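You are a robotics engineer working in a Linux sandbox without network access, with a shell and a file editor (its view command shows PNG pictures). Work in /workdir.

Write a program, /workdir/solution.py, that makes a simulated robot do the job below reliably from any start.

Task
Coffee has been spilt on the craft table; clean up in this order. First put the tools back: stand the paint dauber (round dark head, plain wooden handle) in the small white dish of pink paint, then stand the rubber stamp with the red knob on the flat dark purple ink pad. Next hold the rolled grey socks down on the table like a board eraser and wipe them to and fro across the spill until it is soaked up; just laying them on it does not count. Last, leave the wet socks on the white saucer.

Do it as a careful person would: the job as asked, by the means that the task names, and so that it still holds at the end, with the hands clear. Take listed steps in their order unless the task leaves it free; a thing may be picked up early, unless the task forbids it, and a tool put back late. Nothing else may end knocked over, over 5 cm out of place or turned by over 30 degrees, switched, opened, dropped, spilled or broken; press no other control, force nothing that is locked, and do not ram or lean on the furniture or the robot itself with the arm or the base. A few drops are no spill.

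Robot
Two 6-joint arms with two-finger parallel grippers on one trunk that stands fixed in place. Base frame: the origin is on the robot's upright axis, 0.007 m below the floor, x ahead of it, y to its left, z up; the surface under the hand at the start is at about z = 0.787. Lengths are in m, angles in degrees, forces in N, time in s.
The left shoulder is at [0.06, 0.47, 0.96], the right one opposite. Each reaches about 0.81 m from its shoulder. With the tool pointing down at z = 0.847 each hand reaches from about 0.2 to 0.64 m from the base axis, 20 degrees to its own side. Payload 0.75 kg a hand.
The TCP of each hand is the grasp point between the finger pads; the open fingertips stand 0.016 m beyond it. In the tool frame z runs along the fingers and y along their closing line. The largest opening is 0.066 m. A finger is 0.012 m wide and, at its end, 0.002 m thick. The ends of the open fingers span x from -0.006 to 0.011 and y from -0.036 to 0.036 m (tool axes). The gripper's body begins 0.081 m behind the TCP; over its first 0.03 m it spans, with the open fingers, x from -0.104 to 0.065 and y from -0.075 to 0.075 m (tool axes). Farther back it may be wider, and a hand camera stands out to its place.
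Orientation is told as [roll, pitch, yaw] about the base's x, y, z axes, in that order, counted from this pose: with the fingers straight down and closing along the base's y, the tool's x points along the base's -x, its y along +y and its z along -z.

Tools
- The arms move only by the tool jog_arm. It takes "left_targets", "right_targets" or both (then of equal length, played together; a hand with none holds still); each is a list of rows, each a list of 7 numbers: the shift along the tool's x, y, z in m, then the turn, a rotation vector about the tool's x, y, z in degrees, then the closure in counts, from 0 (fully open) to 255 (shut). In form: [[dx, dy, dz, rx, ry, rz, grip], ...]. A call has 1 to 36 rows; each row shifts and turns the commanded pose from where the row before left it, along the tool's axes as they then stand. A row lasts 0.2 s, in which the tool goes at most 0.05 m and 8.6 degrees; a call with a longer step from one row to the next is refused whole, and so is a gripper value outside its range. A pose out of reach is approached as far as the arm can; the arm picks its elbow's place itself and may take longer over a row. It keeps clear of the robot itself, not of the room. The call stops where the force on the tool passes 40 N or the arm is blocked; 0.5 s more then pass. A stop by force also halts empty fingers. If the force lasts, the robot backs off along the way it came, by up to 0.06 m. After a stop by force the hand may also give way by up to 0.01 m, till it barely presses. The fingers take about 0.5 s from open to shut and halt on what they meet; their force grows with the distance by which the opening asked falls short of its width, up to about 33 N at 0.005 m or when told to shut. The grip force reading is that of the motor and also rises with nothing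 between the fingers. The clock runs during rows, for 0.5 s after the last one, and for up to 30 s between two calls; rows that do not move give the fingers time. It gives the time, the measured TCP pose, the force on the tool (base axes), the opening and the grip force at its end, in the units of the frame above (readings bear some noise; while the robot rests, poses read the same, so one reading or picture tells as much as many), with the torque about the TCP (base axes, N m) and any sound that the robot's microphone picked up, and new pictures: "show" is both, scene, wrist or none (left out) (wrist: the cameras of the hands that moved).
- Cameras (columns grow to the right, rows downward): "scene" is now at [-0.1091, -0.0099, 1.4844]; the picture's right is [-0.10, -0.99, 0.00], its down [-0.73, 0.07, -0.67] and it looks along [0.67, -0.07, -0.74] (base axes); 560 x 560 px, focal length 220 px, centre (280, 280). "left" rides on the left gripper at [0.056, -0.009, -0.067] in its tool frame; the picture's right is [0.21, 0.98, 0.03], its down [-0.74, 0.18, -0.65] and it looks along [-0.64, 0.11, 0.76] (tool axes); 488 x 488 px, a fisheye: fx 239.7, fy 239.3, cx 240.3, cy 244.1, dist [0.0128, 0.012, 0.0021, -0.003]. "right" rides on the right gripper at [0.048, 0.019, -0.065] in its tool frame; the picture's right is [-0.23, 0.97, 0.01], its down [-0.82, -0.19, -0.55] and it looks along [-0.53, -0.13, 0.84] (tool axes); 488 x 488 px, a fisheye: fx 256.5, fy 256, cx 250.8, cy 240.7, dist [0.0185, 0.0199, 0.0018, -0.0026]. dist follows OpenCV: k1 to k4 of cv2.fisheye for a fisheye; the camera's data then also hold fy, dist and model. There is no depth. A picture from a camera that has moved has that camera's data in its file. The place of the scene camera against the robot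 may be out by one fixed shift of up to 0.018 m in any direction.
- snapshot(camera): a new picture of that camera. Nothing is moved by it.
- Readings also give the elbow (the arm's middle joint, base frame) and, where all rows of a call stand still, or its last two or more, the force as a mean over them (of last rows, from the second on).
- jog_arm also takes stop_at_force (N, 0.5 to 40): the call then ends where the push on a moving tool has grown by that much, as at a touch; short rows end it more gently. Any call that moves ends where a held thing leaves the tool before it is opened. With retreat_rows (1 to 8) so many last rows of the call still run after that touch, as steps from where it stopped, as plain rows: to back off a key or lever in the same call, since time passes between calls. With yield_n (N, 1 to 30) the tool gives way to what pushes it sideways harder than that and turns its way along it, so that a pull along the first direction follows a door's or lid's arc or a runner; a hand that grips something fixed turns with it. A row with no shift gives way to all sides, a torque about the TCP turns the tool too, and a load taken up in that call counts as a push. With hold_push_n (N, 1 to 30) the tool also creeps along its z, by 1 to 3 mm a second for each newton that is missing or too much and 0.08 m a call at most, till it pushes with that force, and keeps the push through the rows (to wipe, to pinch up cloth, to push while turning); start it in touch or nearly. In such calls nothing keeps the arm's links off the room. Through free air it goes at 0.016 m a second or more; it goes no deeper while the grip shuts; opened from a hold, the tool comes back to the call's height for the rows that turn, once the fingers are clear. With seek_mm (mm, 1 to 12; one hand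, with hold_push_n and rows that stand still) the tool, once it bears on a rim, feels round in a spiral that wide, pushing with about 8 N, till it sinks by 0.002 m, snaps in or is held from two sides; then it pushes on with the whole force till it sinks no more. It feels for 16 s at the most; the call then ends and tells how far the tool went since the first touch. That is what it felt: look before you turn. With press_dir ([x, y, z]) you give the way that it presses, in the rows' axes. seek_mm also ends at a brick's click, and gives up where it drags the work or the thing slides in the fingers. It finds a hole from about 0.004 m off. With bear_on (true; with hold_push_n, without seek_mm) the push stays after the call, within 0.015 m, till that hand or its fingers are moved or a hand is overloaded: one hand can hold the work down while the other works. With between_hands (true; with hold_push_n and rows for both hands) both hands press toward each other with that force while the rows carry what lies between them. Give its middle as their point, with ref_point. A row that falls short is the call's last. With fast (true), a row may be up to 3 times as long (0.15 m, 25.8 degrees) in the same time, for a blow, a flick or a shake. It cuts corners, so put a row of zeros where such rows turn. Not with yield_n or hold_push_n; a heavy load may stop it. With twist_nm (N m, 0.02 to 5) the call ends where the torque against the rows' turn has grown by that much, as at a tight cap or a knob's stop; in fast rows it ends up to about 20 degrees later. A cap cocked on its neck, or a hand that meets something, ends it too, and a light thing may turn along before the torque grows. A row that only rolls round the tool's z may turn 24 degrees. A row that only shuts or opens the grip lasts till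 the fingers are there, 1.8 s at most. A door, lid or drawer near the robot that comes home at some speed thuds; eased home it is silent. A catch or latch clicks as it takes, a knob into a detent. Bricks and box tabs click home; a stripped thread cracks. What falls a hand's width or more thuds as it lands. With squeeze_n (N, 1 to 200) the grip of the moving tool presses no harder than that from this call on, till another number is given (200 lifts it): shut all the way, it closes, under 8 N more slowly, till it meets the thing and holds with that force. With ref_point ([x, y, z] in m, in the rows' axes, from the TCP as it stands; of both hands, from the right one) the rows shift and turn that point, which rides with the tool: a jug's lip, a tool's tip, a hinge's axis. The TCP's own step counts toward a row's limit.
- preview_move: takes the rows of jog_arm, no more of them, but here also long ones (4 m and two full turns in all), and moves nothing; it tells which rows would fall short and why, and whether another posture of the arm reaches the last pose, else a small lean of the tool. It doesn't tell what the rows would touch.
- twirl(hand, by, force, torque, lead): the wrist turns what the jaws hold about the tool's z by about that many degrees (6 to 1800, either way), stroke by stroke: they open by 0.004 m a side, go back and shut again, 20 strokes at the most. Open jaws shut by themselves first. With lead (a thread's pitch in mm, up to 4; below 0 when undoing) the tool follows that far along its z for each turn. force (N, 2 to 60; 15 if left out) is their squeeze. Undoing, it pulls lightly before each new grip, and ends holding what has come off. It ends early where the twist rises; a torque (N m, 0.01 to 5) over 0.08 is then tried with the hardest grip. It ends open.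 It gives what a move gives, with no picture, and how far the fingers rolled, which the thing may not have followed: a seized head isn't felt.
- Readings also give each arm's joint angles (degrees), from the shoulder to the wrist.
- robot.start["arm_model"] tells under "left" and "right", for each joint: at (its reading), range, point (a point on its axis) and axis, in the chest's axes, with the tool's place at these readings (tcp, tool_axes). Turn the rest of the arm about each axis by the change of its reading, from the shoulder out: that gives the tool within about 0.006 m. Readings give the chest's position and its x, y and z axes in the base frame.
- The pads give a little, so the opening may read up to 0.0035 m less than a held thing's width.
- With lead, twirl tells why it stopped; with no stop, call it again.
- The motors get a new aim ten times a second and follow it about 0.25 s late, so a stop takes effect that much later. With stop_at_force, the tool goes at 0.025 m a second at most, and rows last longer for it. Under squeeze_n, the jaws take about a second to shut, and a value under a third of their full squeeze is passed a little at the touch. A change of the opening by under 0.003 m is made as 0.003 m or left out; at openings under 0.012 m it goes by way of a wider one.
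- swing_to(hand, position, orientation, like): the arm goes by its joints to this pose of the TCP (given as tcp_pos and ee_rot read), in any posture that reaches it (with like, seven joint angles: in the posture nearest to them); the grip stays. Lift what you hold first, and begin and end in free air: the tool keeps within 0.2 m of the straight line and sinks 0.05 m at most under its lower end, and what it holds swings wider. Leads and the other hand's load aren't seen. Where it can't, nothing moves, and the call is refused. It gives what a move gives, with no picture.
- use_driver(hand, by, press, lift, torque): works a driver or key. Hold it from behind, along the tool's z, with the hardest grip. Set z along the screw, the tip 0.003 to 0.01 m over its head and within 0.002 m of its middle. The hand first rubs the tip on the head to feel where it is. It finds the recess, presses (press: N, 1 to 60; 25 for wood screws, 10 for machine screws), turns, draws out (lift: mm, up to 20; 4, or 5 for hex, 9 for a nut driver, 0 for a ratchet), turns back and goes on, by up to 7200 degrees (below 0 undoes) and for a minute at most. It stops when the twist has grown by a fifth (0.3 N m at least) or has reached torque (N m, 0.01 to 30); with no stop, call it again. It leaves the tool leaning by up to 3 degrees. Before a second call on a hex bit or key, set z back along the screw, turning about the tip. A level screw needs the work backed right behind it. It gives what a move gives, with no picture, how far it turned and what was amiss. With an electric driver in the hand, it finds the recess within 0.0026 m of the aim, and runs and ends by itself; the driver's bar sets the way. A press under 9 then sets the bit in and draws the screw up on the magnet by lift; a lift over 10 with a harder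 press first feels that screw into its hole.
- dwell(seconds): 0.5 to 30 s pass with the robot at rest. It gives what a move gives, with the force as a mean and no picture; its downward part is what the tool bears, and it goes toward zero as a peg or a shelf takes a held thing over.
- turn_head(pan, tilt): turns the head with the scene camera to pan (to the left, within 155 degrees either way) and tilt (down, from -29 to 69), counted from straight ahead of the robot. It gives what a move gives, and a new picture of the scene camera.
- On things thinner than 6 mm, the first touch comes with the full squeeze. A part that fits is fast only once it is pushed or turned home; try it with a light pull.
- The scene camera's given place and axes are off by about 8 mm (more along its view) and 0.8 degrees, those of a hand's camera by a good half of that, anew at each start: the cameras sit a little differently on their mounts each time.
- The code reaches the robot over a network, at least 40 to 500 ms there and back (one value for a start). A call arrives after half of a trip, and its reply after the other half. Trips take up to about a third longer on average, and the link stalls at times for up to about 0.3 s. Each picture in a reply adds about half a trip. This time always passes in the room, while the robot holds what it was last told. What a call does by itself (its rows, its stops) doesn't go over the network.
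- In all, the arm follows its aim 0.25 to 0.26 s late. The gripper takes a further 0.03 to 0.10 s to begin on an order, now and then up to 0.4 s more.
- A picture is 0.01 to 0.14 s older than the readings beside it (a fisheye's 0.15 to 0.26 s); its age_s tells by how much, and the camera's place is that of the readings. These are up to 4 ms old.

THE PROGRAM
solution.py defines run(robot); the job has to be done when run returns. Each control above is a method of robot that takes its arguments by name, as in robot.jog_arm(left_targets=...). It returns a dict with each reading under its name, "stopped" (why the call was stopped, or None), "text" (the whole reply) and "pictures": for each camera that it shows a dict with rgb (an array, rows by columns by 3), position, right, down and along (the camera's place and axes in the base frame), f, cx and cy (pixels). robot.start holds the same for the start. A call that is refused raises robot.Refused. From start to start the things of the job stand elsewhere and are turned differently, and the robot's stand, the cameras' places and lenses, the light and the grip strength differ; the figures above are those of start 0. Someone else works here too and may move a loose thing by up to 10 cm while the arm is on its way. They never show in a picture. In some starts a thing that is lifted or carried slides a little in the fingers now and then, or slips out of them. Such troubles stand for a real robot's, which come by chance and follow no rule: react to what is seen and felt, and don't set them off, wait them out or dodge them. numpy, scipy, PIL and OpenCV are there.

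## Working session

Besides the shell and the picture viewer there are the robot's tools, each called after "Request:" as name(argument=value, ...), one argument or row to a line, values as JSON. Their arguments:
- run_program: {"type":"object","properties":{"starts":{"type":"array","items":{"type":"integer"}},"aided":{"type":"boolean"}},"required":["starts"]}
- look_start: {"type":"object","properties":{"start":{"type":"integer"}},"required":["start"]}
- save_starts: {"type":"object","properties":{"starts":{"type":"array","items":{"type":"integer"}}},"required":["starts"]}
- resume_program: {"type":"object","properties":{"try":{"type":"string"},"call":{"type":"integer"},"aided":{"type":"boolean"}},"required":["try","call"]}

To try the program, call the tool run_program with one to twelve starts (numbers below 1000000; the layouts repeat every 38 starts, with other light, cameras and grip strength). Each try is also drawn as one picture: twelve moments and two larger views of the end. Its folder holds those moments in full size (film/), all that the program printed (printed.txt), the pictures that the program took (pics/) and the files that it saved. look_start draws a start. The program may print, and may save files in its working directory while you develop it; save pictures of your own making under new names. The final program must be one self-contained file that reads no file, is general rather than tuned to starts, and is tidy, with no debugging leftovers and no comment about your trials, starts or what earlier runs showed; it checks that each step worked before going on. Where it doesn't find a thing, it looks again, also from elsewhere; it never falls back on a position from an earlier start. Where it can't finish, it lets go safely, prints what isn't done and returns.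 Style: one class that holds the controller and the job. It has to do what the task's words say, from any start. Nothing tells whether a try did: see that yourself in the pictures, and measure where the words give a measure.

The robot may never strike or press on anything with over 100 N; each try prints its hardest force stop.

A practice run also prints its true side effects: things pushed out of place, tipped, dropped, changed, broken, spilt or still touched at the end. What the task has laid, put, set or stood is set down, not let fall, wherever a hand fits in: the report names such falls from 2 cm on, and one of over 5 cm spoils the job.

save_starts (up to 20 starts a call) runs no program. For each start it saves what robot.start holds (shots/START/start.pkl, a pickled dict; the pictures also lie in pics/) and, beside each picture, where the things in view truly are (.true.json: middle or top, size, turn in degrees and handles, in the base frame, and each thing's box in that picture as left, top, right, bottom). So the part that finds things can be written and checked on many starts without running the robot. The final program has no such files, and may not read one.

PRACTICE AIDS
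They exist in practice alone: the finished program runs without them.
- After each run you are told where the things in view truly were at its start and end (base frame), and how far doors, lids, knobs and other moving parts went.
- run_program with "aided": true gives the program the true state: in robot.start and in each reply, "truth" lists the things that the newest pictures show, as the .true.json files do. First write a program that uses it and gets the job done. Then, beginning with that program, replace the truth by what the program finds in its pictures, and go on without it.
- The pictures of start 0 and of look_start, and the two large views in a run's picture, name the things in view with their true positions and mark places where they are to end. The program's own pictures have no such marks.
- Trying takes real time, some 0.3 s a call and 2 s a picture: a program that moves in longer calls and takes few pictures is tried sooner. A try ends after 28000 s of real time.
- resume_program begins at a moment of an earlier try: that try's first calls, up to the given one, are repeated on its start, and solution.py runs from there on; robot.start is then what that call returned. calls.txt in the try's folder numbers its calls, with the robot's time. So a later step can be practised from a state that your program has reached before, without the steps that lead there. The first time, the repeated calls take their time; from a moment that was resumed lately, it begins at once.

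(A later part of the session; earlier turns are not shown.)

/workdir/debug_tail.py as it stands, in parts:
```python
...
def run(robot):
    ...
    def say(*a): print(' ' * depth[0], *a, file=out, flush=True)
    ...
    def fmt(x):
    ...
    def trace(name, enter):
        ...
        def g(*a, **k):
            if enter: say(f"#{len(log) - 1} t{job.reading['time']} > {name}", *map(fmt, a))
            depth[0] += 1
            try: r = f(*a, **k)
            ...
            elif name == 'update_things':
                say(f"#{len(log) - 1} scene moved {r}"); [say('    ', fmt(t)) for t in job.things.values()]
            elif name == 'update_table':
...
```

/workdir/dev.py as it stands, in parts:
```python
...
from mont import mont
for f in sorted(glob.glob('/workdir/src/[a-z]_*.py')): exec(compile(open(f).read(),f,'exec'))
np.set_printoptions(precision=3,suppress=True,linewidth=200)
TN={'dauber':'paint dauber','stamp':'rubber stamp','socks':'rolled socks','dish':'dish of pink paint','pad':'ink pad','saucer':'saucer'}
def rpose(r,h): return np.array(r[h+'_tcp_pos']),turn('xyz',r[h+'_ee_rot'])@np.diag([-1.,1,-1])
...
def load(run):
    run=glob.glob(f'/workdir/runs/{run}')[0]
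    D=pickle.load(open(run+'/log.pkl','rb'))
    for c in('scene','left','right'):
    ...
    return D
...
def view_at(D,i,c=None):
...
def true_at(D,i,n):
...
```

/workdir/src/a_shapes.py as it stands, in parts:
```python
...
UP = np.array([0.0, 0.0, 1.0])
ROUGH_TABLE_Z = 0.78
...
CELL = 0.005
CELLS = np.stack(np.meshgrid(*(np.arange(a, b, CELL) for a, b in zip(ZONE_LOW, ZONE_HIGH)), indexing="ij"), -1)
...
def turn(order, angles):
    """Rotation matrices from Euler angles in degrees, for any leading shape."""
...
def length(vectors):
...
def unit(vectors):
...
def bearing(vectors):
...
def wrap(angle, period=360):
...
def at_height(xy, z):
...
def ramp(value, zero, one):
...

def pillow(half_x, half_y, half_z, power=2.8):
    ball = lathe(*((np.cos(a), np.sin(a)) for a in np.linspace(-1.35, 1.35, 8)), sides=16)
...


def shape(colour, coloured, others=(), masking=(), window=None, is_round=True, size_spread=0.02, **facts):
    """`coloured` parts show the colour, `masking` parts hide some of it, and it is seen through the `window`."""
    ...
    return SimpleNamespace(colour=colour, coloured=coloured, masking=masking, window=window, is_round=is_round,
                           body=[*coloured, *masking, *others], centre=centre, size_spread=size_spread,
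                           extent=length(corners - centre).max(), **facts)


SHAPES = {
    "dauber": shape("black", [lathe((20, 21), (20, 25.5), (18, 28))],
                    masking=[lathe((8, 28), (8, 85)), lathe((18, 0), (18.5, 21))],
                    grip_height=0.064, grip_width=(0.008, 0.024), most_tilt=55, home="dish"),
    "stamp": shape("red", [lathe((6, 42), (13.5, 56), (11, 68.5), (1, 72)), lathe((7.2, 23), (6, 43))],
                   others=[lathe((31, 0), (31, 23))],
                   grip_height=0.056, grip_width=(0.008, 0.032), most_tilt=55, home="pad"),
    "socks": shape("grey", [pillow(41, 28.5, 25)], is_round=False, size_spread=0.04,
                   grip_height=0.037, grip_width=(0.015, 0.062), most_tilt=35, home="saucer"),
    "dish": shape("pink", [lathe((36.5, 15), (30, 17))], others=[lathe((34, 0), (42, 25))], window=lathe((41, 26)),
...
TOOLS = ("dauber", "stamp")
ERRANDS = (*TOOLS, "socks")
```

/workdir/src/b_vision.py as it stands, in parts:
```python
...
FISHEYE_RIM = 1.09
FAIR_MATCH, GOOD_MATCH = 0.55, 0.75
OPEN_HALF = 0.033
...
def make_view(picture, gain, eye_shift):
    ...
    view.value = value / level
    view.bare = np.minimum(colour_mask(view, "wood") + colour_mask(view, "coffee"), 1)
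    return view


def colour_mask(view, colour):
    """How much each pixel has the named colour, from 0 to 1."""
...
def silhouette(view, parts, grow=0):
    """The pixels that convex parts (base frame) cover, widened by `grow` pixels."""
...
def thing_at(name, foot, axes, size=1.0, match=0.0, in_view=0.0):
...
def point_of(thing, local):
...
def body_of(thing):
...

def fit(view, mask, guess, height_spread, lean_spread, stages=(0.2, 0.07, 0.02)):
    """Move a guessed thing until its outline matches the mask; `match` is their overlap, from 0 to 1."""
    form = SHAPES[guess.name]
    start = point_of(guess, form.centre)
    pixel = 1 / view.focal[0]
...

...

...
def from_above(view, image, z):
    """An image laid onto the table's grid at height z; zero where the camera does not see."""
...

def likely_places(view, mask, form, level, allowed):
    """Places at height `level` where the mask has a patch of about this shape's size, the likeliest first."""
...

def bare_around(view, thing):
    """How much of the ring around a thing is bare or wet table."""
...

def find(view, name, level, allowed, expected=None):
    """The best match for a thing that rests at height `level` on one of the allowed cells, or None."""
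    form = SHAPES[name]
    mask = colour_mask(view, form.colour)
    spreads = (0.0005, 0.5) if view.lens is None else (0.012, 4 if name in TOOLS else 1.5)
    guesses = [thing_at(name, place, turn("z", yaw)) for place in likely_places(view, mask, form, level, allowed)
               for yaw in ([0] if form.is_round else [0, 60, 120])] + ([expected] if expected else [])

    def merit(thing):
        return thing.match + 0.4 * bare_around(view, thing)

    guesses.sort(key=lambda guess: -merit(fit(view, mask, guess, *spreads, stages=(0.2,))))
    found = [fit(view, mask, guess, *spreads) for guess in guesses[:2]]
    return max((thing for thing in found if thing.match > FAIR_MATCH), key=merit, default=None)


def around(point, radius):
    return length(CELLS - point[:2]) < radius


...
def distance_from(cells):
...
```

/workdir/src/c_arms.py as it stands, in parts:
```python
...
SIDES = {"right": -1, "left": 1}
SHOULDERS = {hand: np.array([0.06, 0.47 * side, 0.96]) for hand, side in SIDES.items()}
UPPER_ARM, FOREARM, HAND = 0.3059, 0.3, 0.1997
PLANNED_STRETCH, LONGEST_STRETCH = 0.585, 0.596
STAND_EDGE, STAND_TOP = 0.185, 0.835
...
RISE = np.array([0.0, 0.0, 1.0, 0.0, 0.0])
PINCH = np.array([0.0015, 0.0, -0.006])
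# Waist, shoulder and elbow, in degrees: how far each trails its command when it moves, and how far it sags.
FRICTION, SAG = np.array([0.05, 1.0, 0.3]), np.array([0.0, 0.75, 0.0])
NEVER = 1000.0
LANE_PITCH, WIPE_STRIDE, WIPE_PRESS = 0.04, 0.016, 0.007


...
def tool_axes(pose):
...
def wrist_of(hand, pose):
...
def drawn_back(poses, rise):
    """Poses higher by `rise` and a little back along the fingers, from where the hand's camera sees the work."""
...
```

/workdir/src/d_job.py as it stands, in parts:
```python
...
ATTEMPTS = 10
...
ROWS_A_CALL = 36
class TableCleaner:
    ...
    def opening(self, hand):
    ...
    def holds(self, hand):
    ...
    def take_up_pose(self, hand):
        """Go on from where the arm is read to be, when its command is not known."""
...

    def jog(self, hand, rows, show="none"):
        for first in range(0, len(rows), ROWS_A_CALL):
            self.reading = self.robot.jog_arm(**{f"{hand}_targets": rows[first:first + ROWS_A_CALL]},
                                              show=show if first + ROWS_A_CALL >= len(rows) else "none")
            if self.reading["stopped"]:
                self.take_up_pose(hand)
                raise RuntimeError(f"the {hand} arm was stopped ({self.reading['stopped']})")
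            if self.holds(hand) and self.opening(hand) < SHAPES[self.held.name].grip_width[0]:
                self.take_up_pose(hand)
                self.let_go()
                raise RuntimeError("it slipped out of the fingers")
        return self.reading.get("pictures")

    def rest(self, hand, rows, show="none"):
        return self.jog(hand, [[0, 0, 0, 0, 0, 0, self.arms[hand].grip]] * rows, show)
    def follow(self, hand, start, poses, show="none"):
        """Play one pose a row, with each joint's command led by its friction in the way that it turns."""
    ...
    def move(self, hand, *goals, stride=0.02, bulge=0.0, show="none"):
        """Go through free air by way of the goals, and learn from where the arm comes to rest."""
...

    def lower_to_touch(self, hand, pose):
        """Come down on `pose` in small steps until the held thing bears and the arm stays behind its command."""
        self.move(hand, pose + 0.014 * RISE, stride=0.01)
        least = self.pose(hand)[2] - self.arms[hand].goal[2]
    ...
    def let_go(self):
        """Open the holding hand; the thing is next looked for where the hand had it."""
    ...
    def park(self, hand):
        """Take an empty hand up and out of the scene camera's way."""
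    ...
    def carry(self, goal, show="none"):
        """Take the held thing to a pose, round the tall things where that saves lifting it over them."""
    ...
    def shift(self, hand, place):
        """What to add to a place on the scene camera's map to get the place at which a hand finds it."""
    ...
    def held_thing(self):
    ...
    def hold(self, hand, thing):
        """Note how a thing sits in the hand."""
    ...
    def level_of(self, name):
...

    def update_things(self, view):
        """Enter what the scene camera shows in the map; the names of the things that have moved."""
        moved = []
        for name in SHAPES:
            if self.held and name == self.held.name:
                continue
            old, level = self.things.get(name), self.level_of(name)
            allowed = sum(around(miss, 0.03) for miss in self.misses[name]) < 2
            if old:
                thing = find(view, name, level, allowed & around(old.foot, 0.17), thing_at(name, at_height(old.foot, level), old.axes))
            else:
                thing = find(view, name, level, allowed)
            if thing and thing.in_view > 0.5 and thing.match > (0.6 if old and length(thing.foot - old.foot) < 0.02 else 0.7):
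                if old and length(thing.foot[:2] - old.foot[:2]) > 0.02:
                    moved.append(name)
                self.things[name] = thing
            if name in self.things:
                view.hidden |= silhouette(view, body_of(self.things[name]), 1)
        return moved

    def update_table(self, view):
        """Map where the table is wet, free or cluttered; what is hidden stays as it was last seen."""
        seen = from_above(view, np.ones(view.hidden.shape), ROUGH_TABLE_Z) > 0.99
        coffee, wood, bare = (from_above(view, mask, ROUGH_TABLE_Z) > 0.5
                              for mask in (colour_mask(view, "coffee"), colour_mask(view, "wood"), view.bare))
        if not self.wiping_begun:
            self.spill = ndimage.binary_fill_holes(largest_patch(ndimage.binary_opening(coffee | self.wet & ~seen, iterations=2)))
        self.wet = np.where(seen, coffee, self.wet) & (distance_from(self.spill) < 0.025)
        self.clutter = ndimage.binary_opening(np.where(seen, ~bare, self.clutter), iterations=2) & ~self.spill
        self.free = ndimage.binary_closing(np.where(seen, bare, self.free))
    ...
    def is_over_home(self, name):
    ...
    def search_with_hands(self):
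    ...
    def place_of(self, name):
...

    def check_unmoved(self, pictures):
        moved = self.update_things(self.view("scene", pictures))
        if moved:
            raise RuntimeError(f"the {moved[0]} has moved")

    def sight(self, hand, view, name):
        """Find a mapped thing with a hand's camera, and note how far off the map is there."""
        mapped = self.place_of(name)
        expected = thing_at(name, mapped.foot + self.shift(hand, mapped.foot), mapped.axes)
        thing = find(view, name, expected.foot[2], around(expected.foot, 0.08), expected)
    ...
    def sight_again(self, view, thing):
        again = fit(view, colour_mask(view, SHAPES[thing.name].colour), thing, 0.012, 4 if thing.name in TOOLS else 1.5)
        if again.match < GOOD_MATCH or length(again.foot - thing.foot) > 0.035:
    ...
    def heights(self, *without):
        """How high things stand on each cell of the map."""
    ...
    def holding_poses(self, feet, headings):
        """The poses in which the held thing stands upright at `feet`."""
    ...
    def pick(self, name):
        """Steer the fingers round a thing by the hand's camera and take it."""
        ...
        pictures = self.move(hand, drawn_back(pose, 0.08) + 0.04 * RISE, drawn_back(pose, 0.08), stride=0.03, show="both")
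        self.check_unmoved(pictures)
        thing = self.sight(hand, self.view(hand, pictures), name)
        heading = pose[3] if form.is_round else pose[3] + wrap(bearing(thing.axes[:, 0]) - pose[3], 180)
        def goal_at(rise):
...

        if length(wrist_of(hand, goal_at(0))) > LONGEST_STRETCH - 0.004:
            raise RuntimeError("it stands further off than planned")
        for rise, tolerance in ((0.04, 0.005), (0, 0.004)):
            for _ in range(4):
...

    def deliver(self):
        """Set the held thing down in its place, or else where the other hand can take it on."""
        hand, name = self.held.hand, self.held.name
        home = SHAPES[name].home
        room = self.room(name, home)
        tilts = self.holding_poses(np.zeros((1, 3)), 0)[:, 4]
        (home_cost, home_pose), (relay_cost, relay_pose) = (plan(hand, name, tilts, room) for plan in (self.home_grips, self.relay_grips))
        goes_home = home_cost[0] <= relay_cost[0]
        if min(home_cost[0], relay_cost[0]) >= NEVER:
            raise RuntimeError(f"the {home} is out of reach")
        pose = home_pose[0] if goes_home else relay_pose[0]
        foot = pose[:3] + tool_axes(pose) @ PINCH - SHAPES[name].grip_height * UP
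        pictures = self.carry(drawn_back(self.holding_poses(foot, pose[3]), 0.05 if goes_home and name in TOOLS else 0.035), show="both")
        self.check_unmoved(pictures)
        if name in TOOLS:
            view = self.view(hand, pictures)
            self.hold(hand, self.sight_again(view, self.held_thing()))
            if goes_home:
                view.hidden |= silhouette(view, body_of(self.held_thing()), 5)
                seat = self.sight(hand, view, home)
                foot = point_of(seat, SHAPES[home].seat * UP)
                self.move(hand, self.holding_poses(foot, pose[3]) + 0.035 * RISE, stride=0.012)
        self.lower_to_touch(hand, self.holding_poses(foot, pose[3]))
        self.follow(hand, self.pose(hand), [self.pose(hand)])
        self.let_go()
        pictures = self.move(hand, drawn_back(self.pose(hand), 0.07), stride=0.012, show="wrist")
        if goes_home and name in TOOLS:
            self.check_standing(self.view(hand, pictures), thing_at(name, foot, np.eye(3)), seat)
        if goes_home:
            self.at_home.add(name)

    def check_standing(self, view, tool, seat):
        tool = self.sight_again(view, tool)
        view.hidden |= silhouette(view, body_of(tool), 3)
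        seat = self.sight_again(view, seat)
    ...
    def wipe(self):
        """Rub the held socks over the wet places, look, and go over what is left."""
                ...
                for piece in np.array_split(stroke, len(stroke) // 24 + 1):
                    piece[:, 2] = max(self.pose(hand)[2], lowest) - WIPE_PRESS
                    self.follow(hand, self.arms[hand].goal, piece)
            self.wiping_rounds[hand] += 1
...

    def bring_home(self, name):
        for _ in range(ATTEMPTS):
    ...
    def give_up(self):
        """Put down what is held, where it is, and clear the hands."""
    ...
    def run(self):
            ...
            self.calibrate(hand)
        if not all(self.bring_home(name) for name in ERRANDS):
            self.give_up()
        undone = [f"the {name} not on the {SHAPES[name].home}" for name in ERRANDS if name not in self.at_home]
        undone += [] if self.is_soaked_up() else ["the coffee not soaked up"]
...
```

View /workdir/v/a.png

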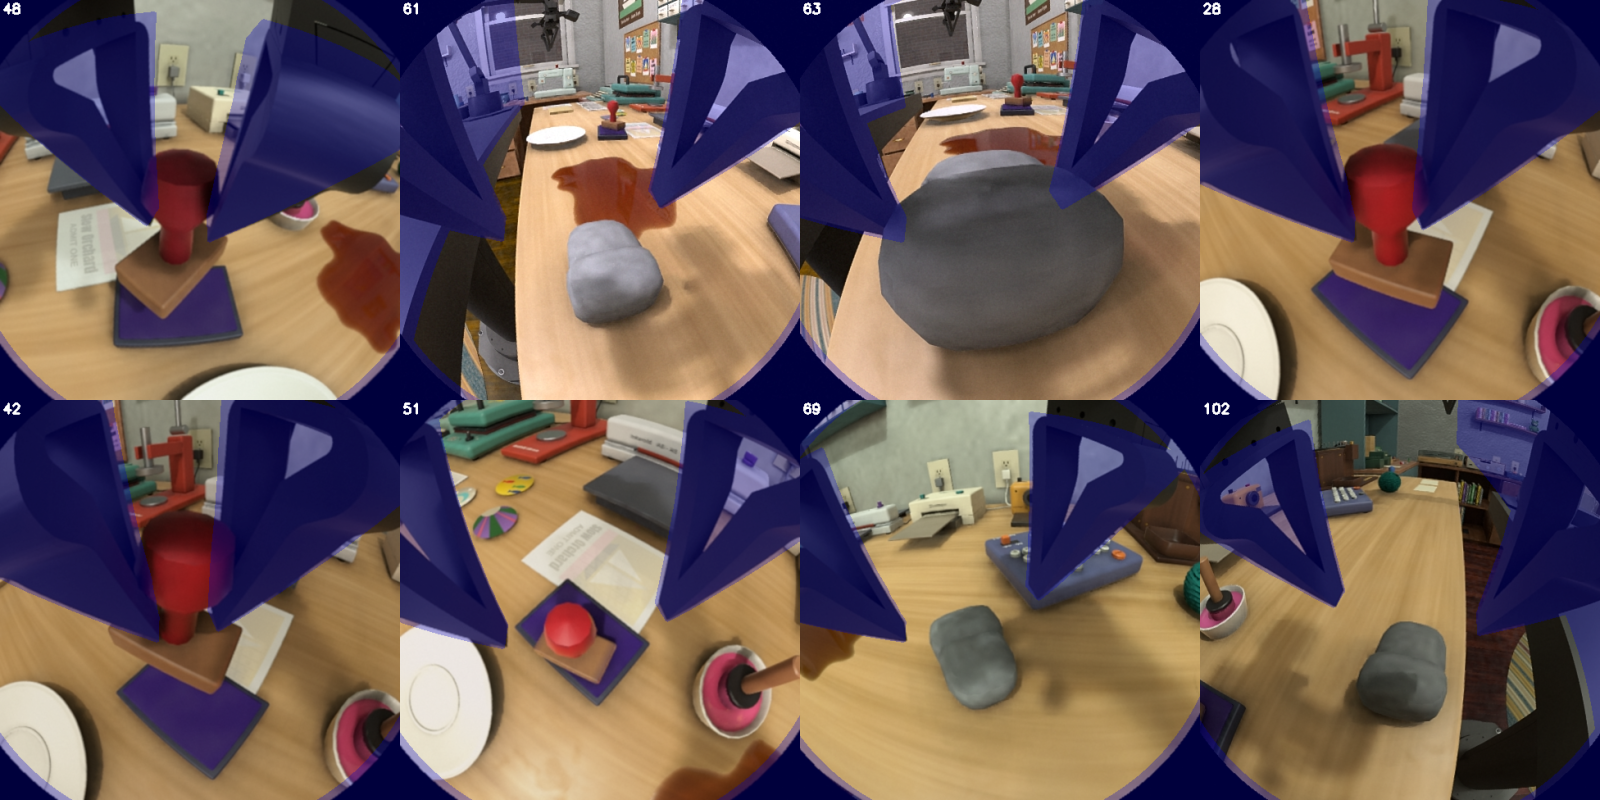

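```bash
cd /workdir && cat > t9.py <<'EOF'
from dev import *
S=[]
for run,idx in(('004_start2',(61,62,63)),('004_start6',(69,70,71)),('004_start6',(102,103,105)),('004_start10',(76,77,78))):
    D=load(run); S.append([(view_at(D,i),true_at(D,i,'socks')) for i in idx])
for dims in [(41,28.5,25,2.8),(40,27,24.5,3.3),(40,26.5,24,3.8),(39,27,24,3.3),(38,27,24,3.8),(40,27.5,23,3.3)]:
    SHAPES['socks']=shape('grey',[pillow(*dims)],is_round=False,size_spread=.02)
    out=[];M=[]
    for seq in S:
        o=''
        for v,T in seq:
            t=fit(v,colour_mask(v,'grey'),T,.012,.3); M.append(t.match)
            e=(t.foot-T.foot)@T.axes*1000; o+=f' ({e[0]:.0f},{e[1]:.0f},{e[2]:.0f};{wrap(bearing(t.axes[:,0])-bearing(T.axes[:,0])):.0f})'
        out.append(o)
    print(dims,np.mean(M).round(3),'|'.join(out))
EOF
python3 t9.py
```

```text
(41, 28.5, 25, 2.8) 0.879  (2,-5,12;0) (-3,-6,11;-6) (-6,-6,7;-3)| (7,-0,8;-1) (5,0,7;-1) (2,1,5;-0)| (-4,2,-10;-1) (-1,-1,-9;2) (1,-3,-8;10)| (-0,-17,5;4) (-2,-14,4;-1) (-4,-11,3;-9)
(40, 27, 24.5, 3.3) 0.881  (1,-4,12;-4) (-1,-5,10;-9) (-7,-7,10;-14)| (7,-1,8;1) (5,0,7;0) (2,1,5;1)| (-4,2,-10;-0) (-1,0,-9;-9) (-0,-4,-8;10)| (-0,-16,5;1) (-3,-15,5;4) (-4,-11,4;-4)
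(40, 26.5, 24, 3.8) 0.882  (5,-6,9;3) (-1,-5,10;-5) (-6,-6,10;-9)| (5,-0,6;0) (3,-0,6;1) (1,2,5;-1)| (-4,2,-11;-0) (-0,-1,-9;-4) (0,-3,-7;12)| (1,-16,3;-1) (-2,-15,3;6) (-4,-12,4;-4)
(39, 27, 24, 3.3) 0.879  (1,-3,14;-5) (-3,-4,12;-3) (-8,-7,11;-11)| (8,-0,11;-1) (6,-0,10;0) (3,2,7;-0)| (-5,4,-8;-11) (-2,-0,-7;-10) (-1,-4,-6;10)| (-2,-16,9;-0) (-4,-15,7;1) (-4,-12,5;-1)
(38, 27, 24, 3.8) 0.891  (1,-4,13;-4) (-3,-5,11;-4) (-8,-6,9;-9)| (8,-0,10;-0) (5,-0,7;0) (3,2,5;0)| (-5,3,-8;-7) (-2,-2,-8;5) (-1,-4,-7;11)| (-0,-16,6;1) (-3,-15,5;4) (-4,-13,4;-3)
(40, 27.5, 23, 3.3) 0.882  (3,-4,14;-2) (-2,-5,13;-8) (-6,-6,12;-11)| (7,-0,10;-0) (5,0,9;-1) (2,2,7;0)| (-4,2,-8;1) (-2,-1,-6;-3) (-1,-4,-5;10)| (-1,-17,8;2) (-2,-14,6;-1) (-4,-12,6;-5)
```

```bash
cd /workdir && cat > ed.py <<'EOF'
import re
def sub(f,old,new,n=1):
    p='/workdir/src/'+{'a':'a_shapes.py','b':'b_vision.py','c':'c_arms.py','d':'d_job.py'}[f]; s=open(p).read()
    assert s.count(old)>=1 and (n==0 or s.count(old)==n),(s.count(old),old)
    open(p,'w').write(s.replace(old,new))
def put(f,name,new):
    """replace a whole def"""
    p='/workdir/src/'+{'a':'a_shapes.py','b':'b_vision.py','c':'c_arms.py','d':'d_job.py'}[f]; s=open(p).read()
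    m=re.search(r'^( *)def '+name+r'\(.*\n(?:(?:\1 .*|)\n)*',s,re.M); assert m,name
    body=m.group(0); tail=body[len(body.rstrip('\n')):]
    open(p,'w').write(s[:m.start()]+(new.strip('\n')+tail if new else '')+s[m.end():])
EOF
python3 - <<'EOF'
from ed import *
sub('a','pillow(41, 28.5, 25)], is_round=False, size_spread=0.04','pillow(40, 27.5, 24.5)], is_round=False, size_spread=0.03')
sub('a','power=2.8','power=3.3')
sub('b','FAIR_MATCH, GOOD_MATCH = 0.55, 0.75','FAIR_MATCH, GOOD_MATCH = 0.58, 0.7')
sub('c','0.585, 0.596','0.582, 0.596')
sub('c','np.array([0.05, 1.0, 0.3]), np.array([0.0, 0.75, 0.0])','np.array([0.08, 1.1, 0.42]), np.array([0.0, 0.7, 0.2])')
sub('b','''def fit(view, mask, guess, height_spread, lean_spread, stages=(0.2, 0.07, 0.02)):
    """Move a guessed thing until its outline matches the mask; `match` is their overlap, from 0 to 1."""
    form = SHAPES[guess.name]
''','''def fit(view, guess, stages=(0.2, 0.07, 0.02)):
    """Move a guessed thing until its outline matches its colour in the view; `match` is their overlap, from 0 to 1."""
    form = SHAPES[guess.name]
    mask = view.masks[form.colour]
    height_spread, lean_spread = (0.0005, 0.3) if view.lens is None else (0.012, form.lean_spread)
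''')
sub('a','size_spread=0.02, **facts):','size_spread=0.02, lean_spread=1.5, **facts):')
sub('a','centre=centre, size_spread=size_spread,','centre=centre, size_spread=size_spread, lean_spread=lean_spread,')
sub('a','grip_height=0.064','lean_spread=4, grip_height=0.064')
sub('a','grip_height=0.056','lean_spread=4, grip_height=0.056')
sub('a','grip_height=0.037','lean_spread=0.3, grip_height=0.037')
sub('b','''    view.bare = np.minimum(colour_mask(view, "wood") + colour_mask(view, "coffee"), 1)
''','''    view.masks = colour_masks(view)
    view.bare = np.minimum(view.masks["wood"] + view.masks["coffee"], 1)
''')
put('b','colour_mask','''
def colour_masks(view):
    """How much each pixel has each colour, from 0 to 1."""
    hue, sat, value = view.hue, view.sat, view.value
    brown = ramp(hue, 2, 7) * ramp(hue, 52, 46)
    if view.lens is None:
        black = ramp(value * (1 + sat), 0.92, 0.62)
    else:
        black = ramp(value * (1 + sat), 0.72, 0.52) * ramp(value * (sat - 0.25), 0.06, 0.02)
    return {
        "black": black,
        "red": ramp(hue, 12, 8) * ramp(hue, -19, -14) * ramp(sat, 0.4, 0.52) * ramp(value, 0.08, 0.16),
        "pink": ramp(hue, -2, -10) * ramp(hue, -65, -55) * ramp(sat, 0.22, 0.38) * ramp(value, 0.3, 0.45),
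        "purple": ramp(hue, -60, -75) * ramp(hue, -122, -114) * ramp(sat, 0.3, 0.42) * ramp(value, 0.08, 0.16),
        "grey": ramp(sat, 0.28, 0.16) * ramp(value, 0.1, 0.2) * ramp(value, 1.15, 1.0),
        "white": ramp(sat, 0.28, 0.18) * ramp(value, 0.6, 0.8),
        "coffee": brown * ramp(sat - view.wood_sat, 0.07, 0.15) * ramp(value, 0.2, 0.3),
        "wood": brown * ramp(hue, 17, 23) * ramp(np.abs(sat - view.wood_sat), 0.16, 0.1) * ramp(value, 0.35, 0.45),
    }
''')
put('b','likely_places','''
def likely_places(view, form, level, allowed):
    """Places at height `level` with a patch of about this shape's colour and size, the likeliest first."""
    patches = from_above(view, view.masks[form.colour], level + form.centre[2])
    width = 0.55 * form.extent / CELL
    response = ndimage.gaussian_filter(patches, width) - ndimage.gaussian_filter(patches, 1.8 * width)
    peaks = allowed & (response > 0.04) & (response == ndimage.maximum_filter(response, int(3 * width)))
    response *= 0.05 + ndimage.gaussian_filter(from_above(view, view.bare, level), 3 * width) ** 2
    return list(at_height(CELLS[peaks], level)[np.argsort(-response[peaks])[:6]])
''')
put('b','find','''
def find(view, name, level, allowed, expected=None):
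    """The best match for a thing that rests at height `level` on one of the allowed cells, or None."""
    form = SHAPES[name]
    guesses = [thing_at(name, place, turn("z", yaw)) for place in likely_places(view, form, level, allowed)
               for yaw in ([0] if form.is_round else [0, 60, 120])] + ([expected] if expected else [])

    def merit(thing):
        return thing.match + 0.4 * bare_around(view, thing)

    guesses.sort(key=lambda guess: -merit(fit(view, guess, stages=(0.2,))))
    found = [fit(view, guess) for guess in guesses[:2]]
    return max((thing for thing in found if thing.match > FAIR_MATCH), key=merit, default=None)


def hide_behind(view, front, name, grow):
    """Blank out where `front` may cover the named thing, but not where that thing's colour shows all the same."""
    view.hidden |= silhouette(view, body_of(front), grow) & (view.masks[SHAPES[name].colour] < 0.5)
''')
put('d','jog','''
    def jog(self, hand, rows, show="none"):
        for first in range(0, len(rows), ROWS_A_CALL):
            self.reading = self.robot.jog_arm(**{f"{hand}_targets": rows[first:first + ROWS_A_CALL]},
                                              show=show if first + ROWS_A_CALL >= len(rows) else "none")
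            if self.holds(hand) and self.opening(hand) < SHAPES[self.held.name].grip_width[0]:
                self.take_up_pose(hand)
                self.let_go()
                raise RuntimeError("it slipped out of the fingers")
            if self.reading["stopped"]:
                self.take_up_pose(hand)
                raise RuntimeError(f"the {hand} arm was stopped ({self.reading['stopped']})")
        return self.reading.get("pictures")
''')
put('d','update_things','''
    def update_things(self, view):
        """Enter what the scene camera shows in the map; tell for each thing if it is there, moved, gone or hidden."""
        states = {}
        for name in SHAPES:
            if not self.held or name != self.held.name:
                states[name] = self.update_thing(view, name)
                if states[name] != "gone":
                    view.hidden |= silhouette(view, body_of(self.things[name]), 1)
        return states

    def update_thing(self, view, name):
        old, level = self.things.get(name), self.level_of(name)
        allowed = sum(around(miss, 0.03) for miss in self.misses[name]) < 2
        if old:
            old = thing_at(name, at_height(old.foot, level), old.axes)
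            hidden = view.hidden[silhouette(view, [point_of(old, part) for part in SHAPES[name].coloured])]
            if hidden.sum() >= 0.4 * hidden.size:
                return "hidden"
            allowed = allowed & around(old.foot, 0.17)
        thing = find(view, name, level, allowed, old)
        if thing and old and length(thing.foot - old.foot) < 0.02:
            self.things[name] = thing
            return "there"
        if thing and thing.in_view > 0.6 and thing.match > GOOD_MATCH:
            self.things[name] = thing
            return "moved"
        return "gone"
''')
sub('d','''        coffee, wood, bare = (from_above(view, mask, ROUGH_TABLE_Z) > 0.5
                              for mask in (colour_mask(view, "coffee"), colour_mask(view, "wood"), view.bare))
''','''        coffee, bare = (from_above(view, mask, ROUGH_TABLE_Z) > 0.5 for mask in (view.masks["coffee"], view.bare))
''')
put('d','survey','''
    def draw_aside(self, hand):
        """Hold a thing out of the scene camera's way, over the freest part of the table on its hand's side."""
        middle = CELLS[self.spill].mean(0)[1] if self.spill.any() else 0
        space = distance_from(~self.free | (self.heights(self.held.name) > 0))
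        merit = np.minimum(space, 0.06) - 0.3 * length((CELLS - (0.38, middle + 0.29 * SIDES[hand])) * (0.5, 1))
        place = at_height(CELLS.reshape(-1, 2)[merit.argmax()], ROUGH_TABLE_Z)
        foot = place + self.shift(hand, place) + 0.06 * UP
        self.carry(self.holding_poses(foot, bearing(foot - SHOULDERS[hand])))

    def survey(self):
        """Clear the view and map the table; things that are not found are searched for from elsewhere."""
        for hand in sorted(SIDES, key=self.holds):
            self.draw_aside(hand) if self.holds(hand) else self.park(hand)
        for pan in (None, None, 0, -25, 15):
            view = self.view("scene", None if pan is None else self.robot.turn_head(pan=pan, tilt=50)["pictures"])
            gone = [name for name, state in self.update_things(view).items() if state == "gone"]
            self.update_table(view)
            self.things = {name: thing for name, thing in self.things.items() if name not in gone}
            if not gone:
                break
        else:
            self.search_with_hands()
        self.at_home = {name for name in self.at_home if self.is_over_home(name)}
''')
put('d','check_unmoved','''
    def check_unmoved(self, pictures):
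        """Make sure that the plan still fits the table; the names of the things that are seen in their places."""
        states = self.update_things(self.view("scene", pictures))
        for name, state in states.items():
            if state == "moved":
                raise RuntimeError(f"the {name} has moved")
        return {name for name, state in states.items() if state == "there"}
''')
put('d','sight','''
    def sight(self, hand, view, name, unmoved):
        """Find a mapped thing with a hand's camera, and note how far off the map is there."""
        mapped = self.place_of(name)
        expected = thing_at(name, mapped.foot + self.shift(hand, mapped.foot), mapped.axes)
        thing = find(view, name, expected.foot[2], around(expected.foot, 0.08), expected)
        doubted_before = any(length(miss - mapped.foot) < 0.01 for miss in self.misses[name])
        if thing is None or thing.match < GOOD_MATCH:
            self.misses[name].append(self.things.pop(name).foot)
            raise RuntimeError(f"the hand's camera does not show the {name} where it was expected")
        if length(thing.foot - expected.foot) > 0.03 and name not in unmoved and not doubted_before:
            self.misses[name].append(mapped.foot)
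            raise RuntimeError(f"the {name} may have moved")
        self.shifts.append((hand, mapped.foot, thing.foot - mapped.foot))
        return thing
''')
sub('d','again = fit(view, colour_mask(view, SHAPES[thing.name].colour), thing, 0.012, 4 if thing.name in TOOLS else 1.5)','again = fit(view, thing)')
sub('d','''        self.check_unmoved(pictures)
        thing = self.sight(hand, self.view(hand, pictures), name)''','''        thing = self.sight(hand, self.view(hand, pictures), name, self.check_unmoved(pictures))''')
sub('d','((0.04, 0.005), (0, 0.004))','((0.04, 0.005), (0, 0.004 if name in TOOLS else 0.012))')
sub('d','''        if length(wrist_of(hand, goal_at(0))) > LONGEST_STRETCH - 0.004:
            raise RuntimeError("it stands further off than planned")
''','''        self.check_reach(hand, goal_at(0))
''')
sub('d','''    def lower_to_touch(self, hand, pose):
        """Come down on `pose` in small steps until the held thing bears and the arm stays behind its command."""
''','''    @staticmethod
    def check_reach(hand, pose):
        if length(wrist_of(hand, pose)) > LONGEST_STRETCH - 0.002:
            raise RuntimeError("the place is further off than planned")

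    def lower_to_touch(self, hand, pose):
        """Come down on `pose` in small steps until the held thing bears and the arm stays behind its command."""
        self.check_reach(hand, pose)
''')
put('d','deliver','''
    def deliver(self):
        """Set the held thing down in its place, or else where the other hand can take it on."""
        hand, name = self.held.hand, self.held.name
        home = SHAPES[name].home
        room = self.room(name, home)
        tilts = self.holding_poses(np.zeros((1, 3)), 0)[:, 4]
        (home_cost, home_pose), (relay_cost, relay_pose) = (plan(hand, name, tilts, room) for plan in (self.home_grips, self.relay_grips))
        goes_home = home_cost[0] <= relay_cost[0]
        if min(home_cost[0], relay_cost[0]) >= NEVER:
            raise RuntimeError(f"the {home} is out of reach")
        pose = home_pose[0] if goes_home else relay_pose[0]
        foot = pose[:3] + tool_axes(pose) @ PINCH - SHAPES[name].grip_height * UP
        pictures = self.carry(drawn_back(self.holding_poses(foot, pose[3]), 0.02) + 0.03 * RISE, show="both")
        unmoved = self.check_unmoved(pictures)
        if name in TOOLS:
            view = self.view(hand, pictures)
            self.hold(hand, self.sight_again(view, self.held_thing()))
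            if goes_home:
                hide_behind(view, self.held_thing(), home, 5)
                seat = self.sight(hand, view, home, unmoved)
                foot = point_of(seat, SHAPES[home].seat * UP)
                self.check_reach(hand, self.holding_poses(foot, pose[3]))
                self.move(hand, self.holding_poses(foot, pose[3]) + 0.035 * RISE, stride=0.012)
        self.lower_to_touch(hand, self.holding_poses(foot, pose[3]))
        self.follow(hand, self.pose(hand), [self.pose(hand)])
        self.let_go()
        pictures = self.move(hand, drawn_back(self.pose(hand), 0.07), stride=0.012, show="wrist")
        if goes_home and name in TOOLS:
            self.check_standing(self.view(hand, pictures), thing_at(name, foot, np.eye(3)), seat)
        if goes_home:
            self.at_home.add(name)
''')
sub('d','view.hidden |= silhouette(view, body_of(tool), 3)','hide_behind(view, tool, seat.name, 3)')
sub('d','''                    piece[:, 2] = max(self.pose(hand)[2], lowest) - WIPE_PRESS
''','''                    piece[:, :2] -= WIPE_SPLAY * unit(piece[:, :2] - SHOULDERS[hand][:2])
                    piece[:, 2] = max(self.pose(hand)[2], lowest) - WIPE_PRESS
''')
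sub('c','LANE_PITCH, WIPE_STRIDE, WIPE_PRESS = 0.04, 0.016, 0.007\n','LANE_PITCH, WIPE_STRIDE = 0.04, 0.016\n# Aiming this far under the table presses with about 8 N and pushes the hand outward by the second figure.\nWIPE_PRESS, WIPE_SPLAY = 0.007, 0.005\n')
put('d','bring_home','''
    def work(self):
        """Do the first thing that is not yet done, over and over, each time from a fresh look at the table."""
        name, attempts = ERRANDS[0], dict.fromkeys(ERRANDS, 0)
        while attempts[name] < ATTEMPTS:
            try:
                self.survey()
                if len(self.at_home) == len(ERRANDS):
                    return
                if not self.held:
                    name = next(name for name in ERRANDS if name not in self.at_home)
                    self.pick(name)
                if name == "socks":
                    self.wipe()
                self.deliver()
            except (RuntimeError, self.robot.Refused) as setback:
                print(f"{name}: {setback}")
            attempts[name] += 1
''')
sub('d','''        if not all(self.bring_home(name) for name in ERRANDS):
            self.give_up()
''','''        self.work()
        self.give_up()
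''')
s=open('debug_tail.py').read()
s=s.replace('''say(f"#{len(log) - 1} scene moved {r}"); [say('    ', fmt(t)) for t in job.things.values()]''','''say(f"#{len(log) - 1} scene", *[f"{n[:3]}:{s}" + (f"{job.things[n].match:.2f}" if s in ('there', 'moved') else '') for n, s in r.items()]); [say('    ', fmt(job.things[n])) for n, s in r.items() if s == 'moved']''')
open('debug_tail.py','w').write(s)
EOF
cat > summ.py <<'EOF'
from dev import *
import re,os
for run in sorted(glob.glob(f'/workdir/runs/{sys.argv[1]}*'),key=lambda r:(r.split('_')[0],int(r.split('start')[1]))):
    D=pickle.load(open(run+'/log.pkl','rb')); T=open(run+'/trace.txt').read()
    low={}
    for n,m in re.findall(r'sight\w* = <(\w+) .*? m([\d.]+)',T): low[n[:3]]=min(low.get(n[:3],9),float(m))
    sl={}
    for n,m in re.findall(r'(\w\w\w):(?:there|moved)([\d.]+)',T): sl[n]=min(sl.get(n,9),float(m))
    o=f"{os.path.basename(run)} t{D['log'][-1]['r'].get('time') or D['log'][-2]['r'].get('time')} picks {''.join(x[:2]+' ' for x in re.findall(r'> pick (.+)',T))}wet {[int(x) for x in re.findall(r'wet (.+) of',T) if int(x)<700]} Fmax {max(map(int,re.findall(r' F([0-9]+) op',T)))} lowhand { {k:v for k,v in low.items() if v<.85} } lowscene { {k:v for k,v in sl.items() if v<.75} } gone {re.findall(r'(...):gone',T)}"
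    tr=D['log'][-1]['truth']
    if tr:
        first={}
        for e in D['log']:
            for k,v in e['truth'].items(): first.setdefault(k,v)
        C=lambda t,n:np.array(t[TN[n]]['centre'][:2])
        o+=' off '+str([int(length(C(tr,n)-C(tr,SHAPES[n].home))*1000) for n in ERRANDS])+' pushed '+str({k:int(length(np.subtract(v['centre'],first[k]['centre']))*1000) for k,v in tr.items() if k in('dish of pink paint','ink pad','saucer','label maker') and length(np.subtract(v['centre'],first[k]['centre']))>.0025})
    print(o)
    for l in T.split('\n'):
        if re.match(r' *(!!|Traceback)| {2}xx',l): print('    ',l.strip()[:220])
EOF
./build.sh debug_tail.py; python3 t7.py | head -2 | cut -c1-100
```

```text
1188 solution.py
0 wet1138 | dau r hd49 t45 c3.3 home2.6 relay5.0 | sta r hd31 t20 c0.0 home1001.0 relay1.5@[0.34 0.0
1 wet1111 | dau l hd-56 t40 c1.4 home0.7 relay1003.4 | sta l hd-48 t40 c1.2 home0.7 relay1003.1 | so
```

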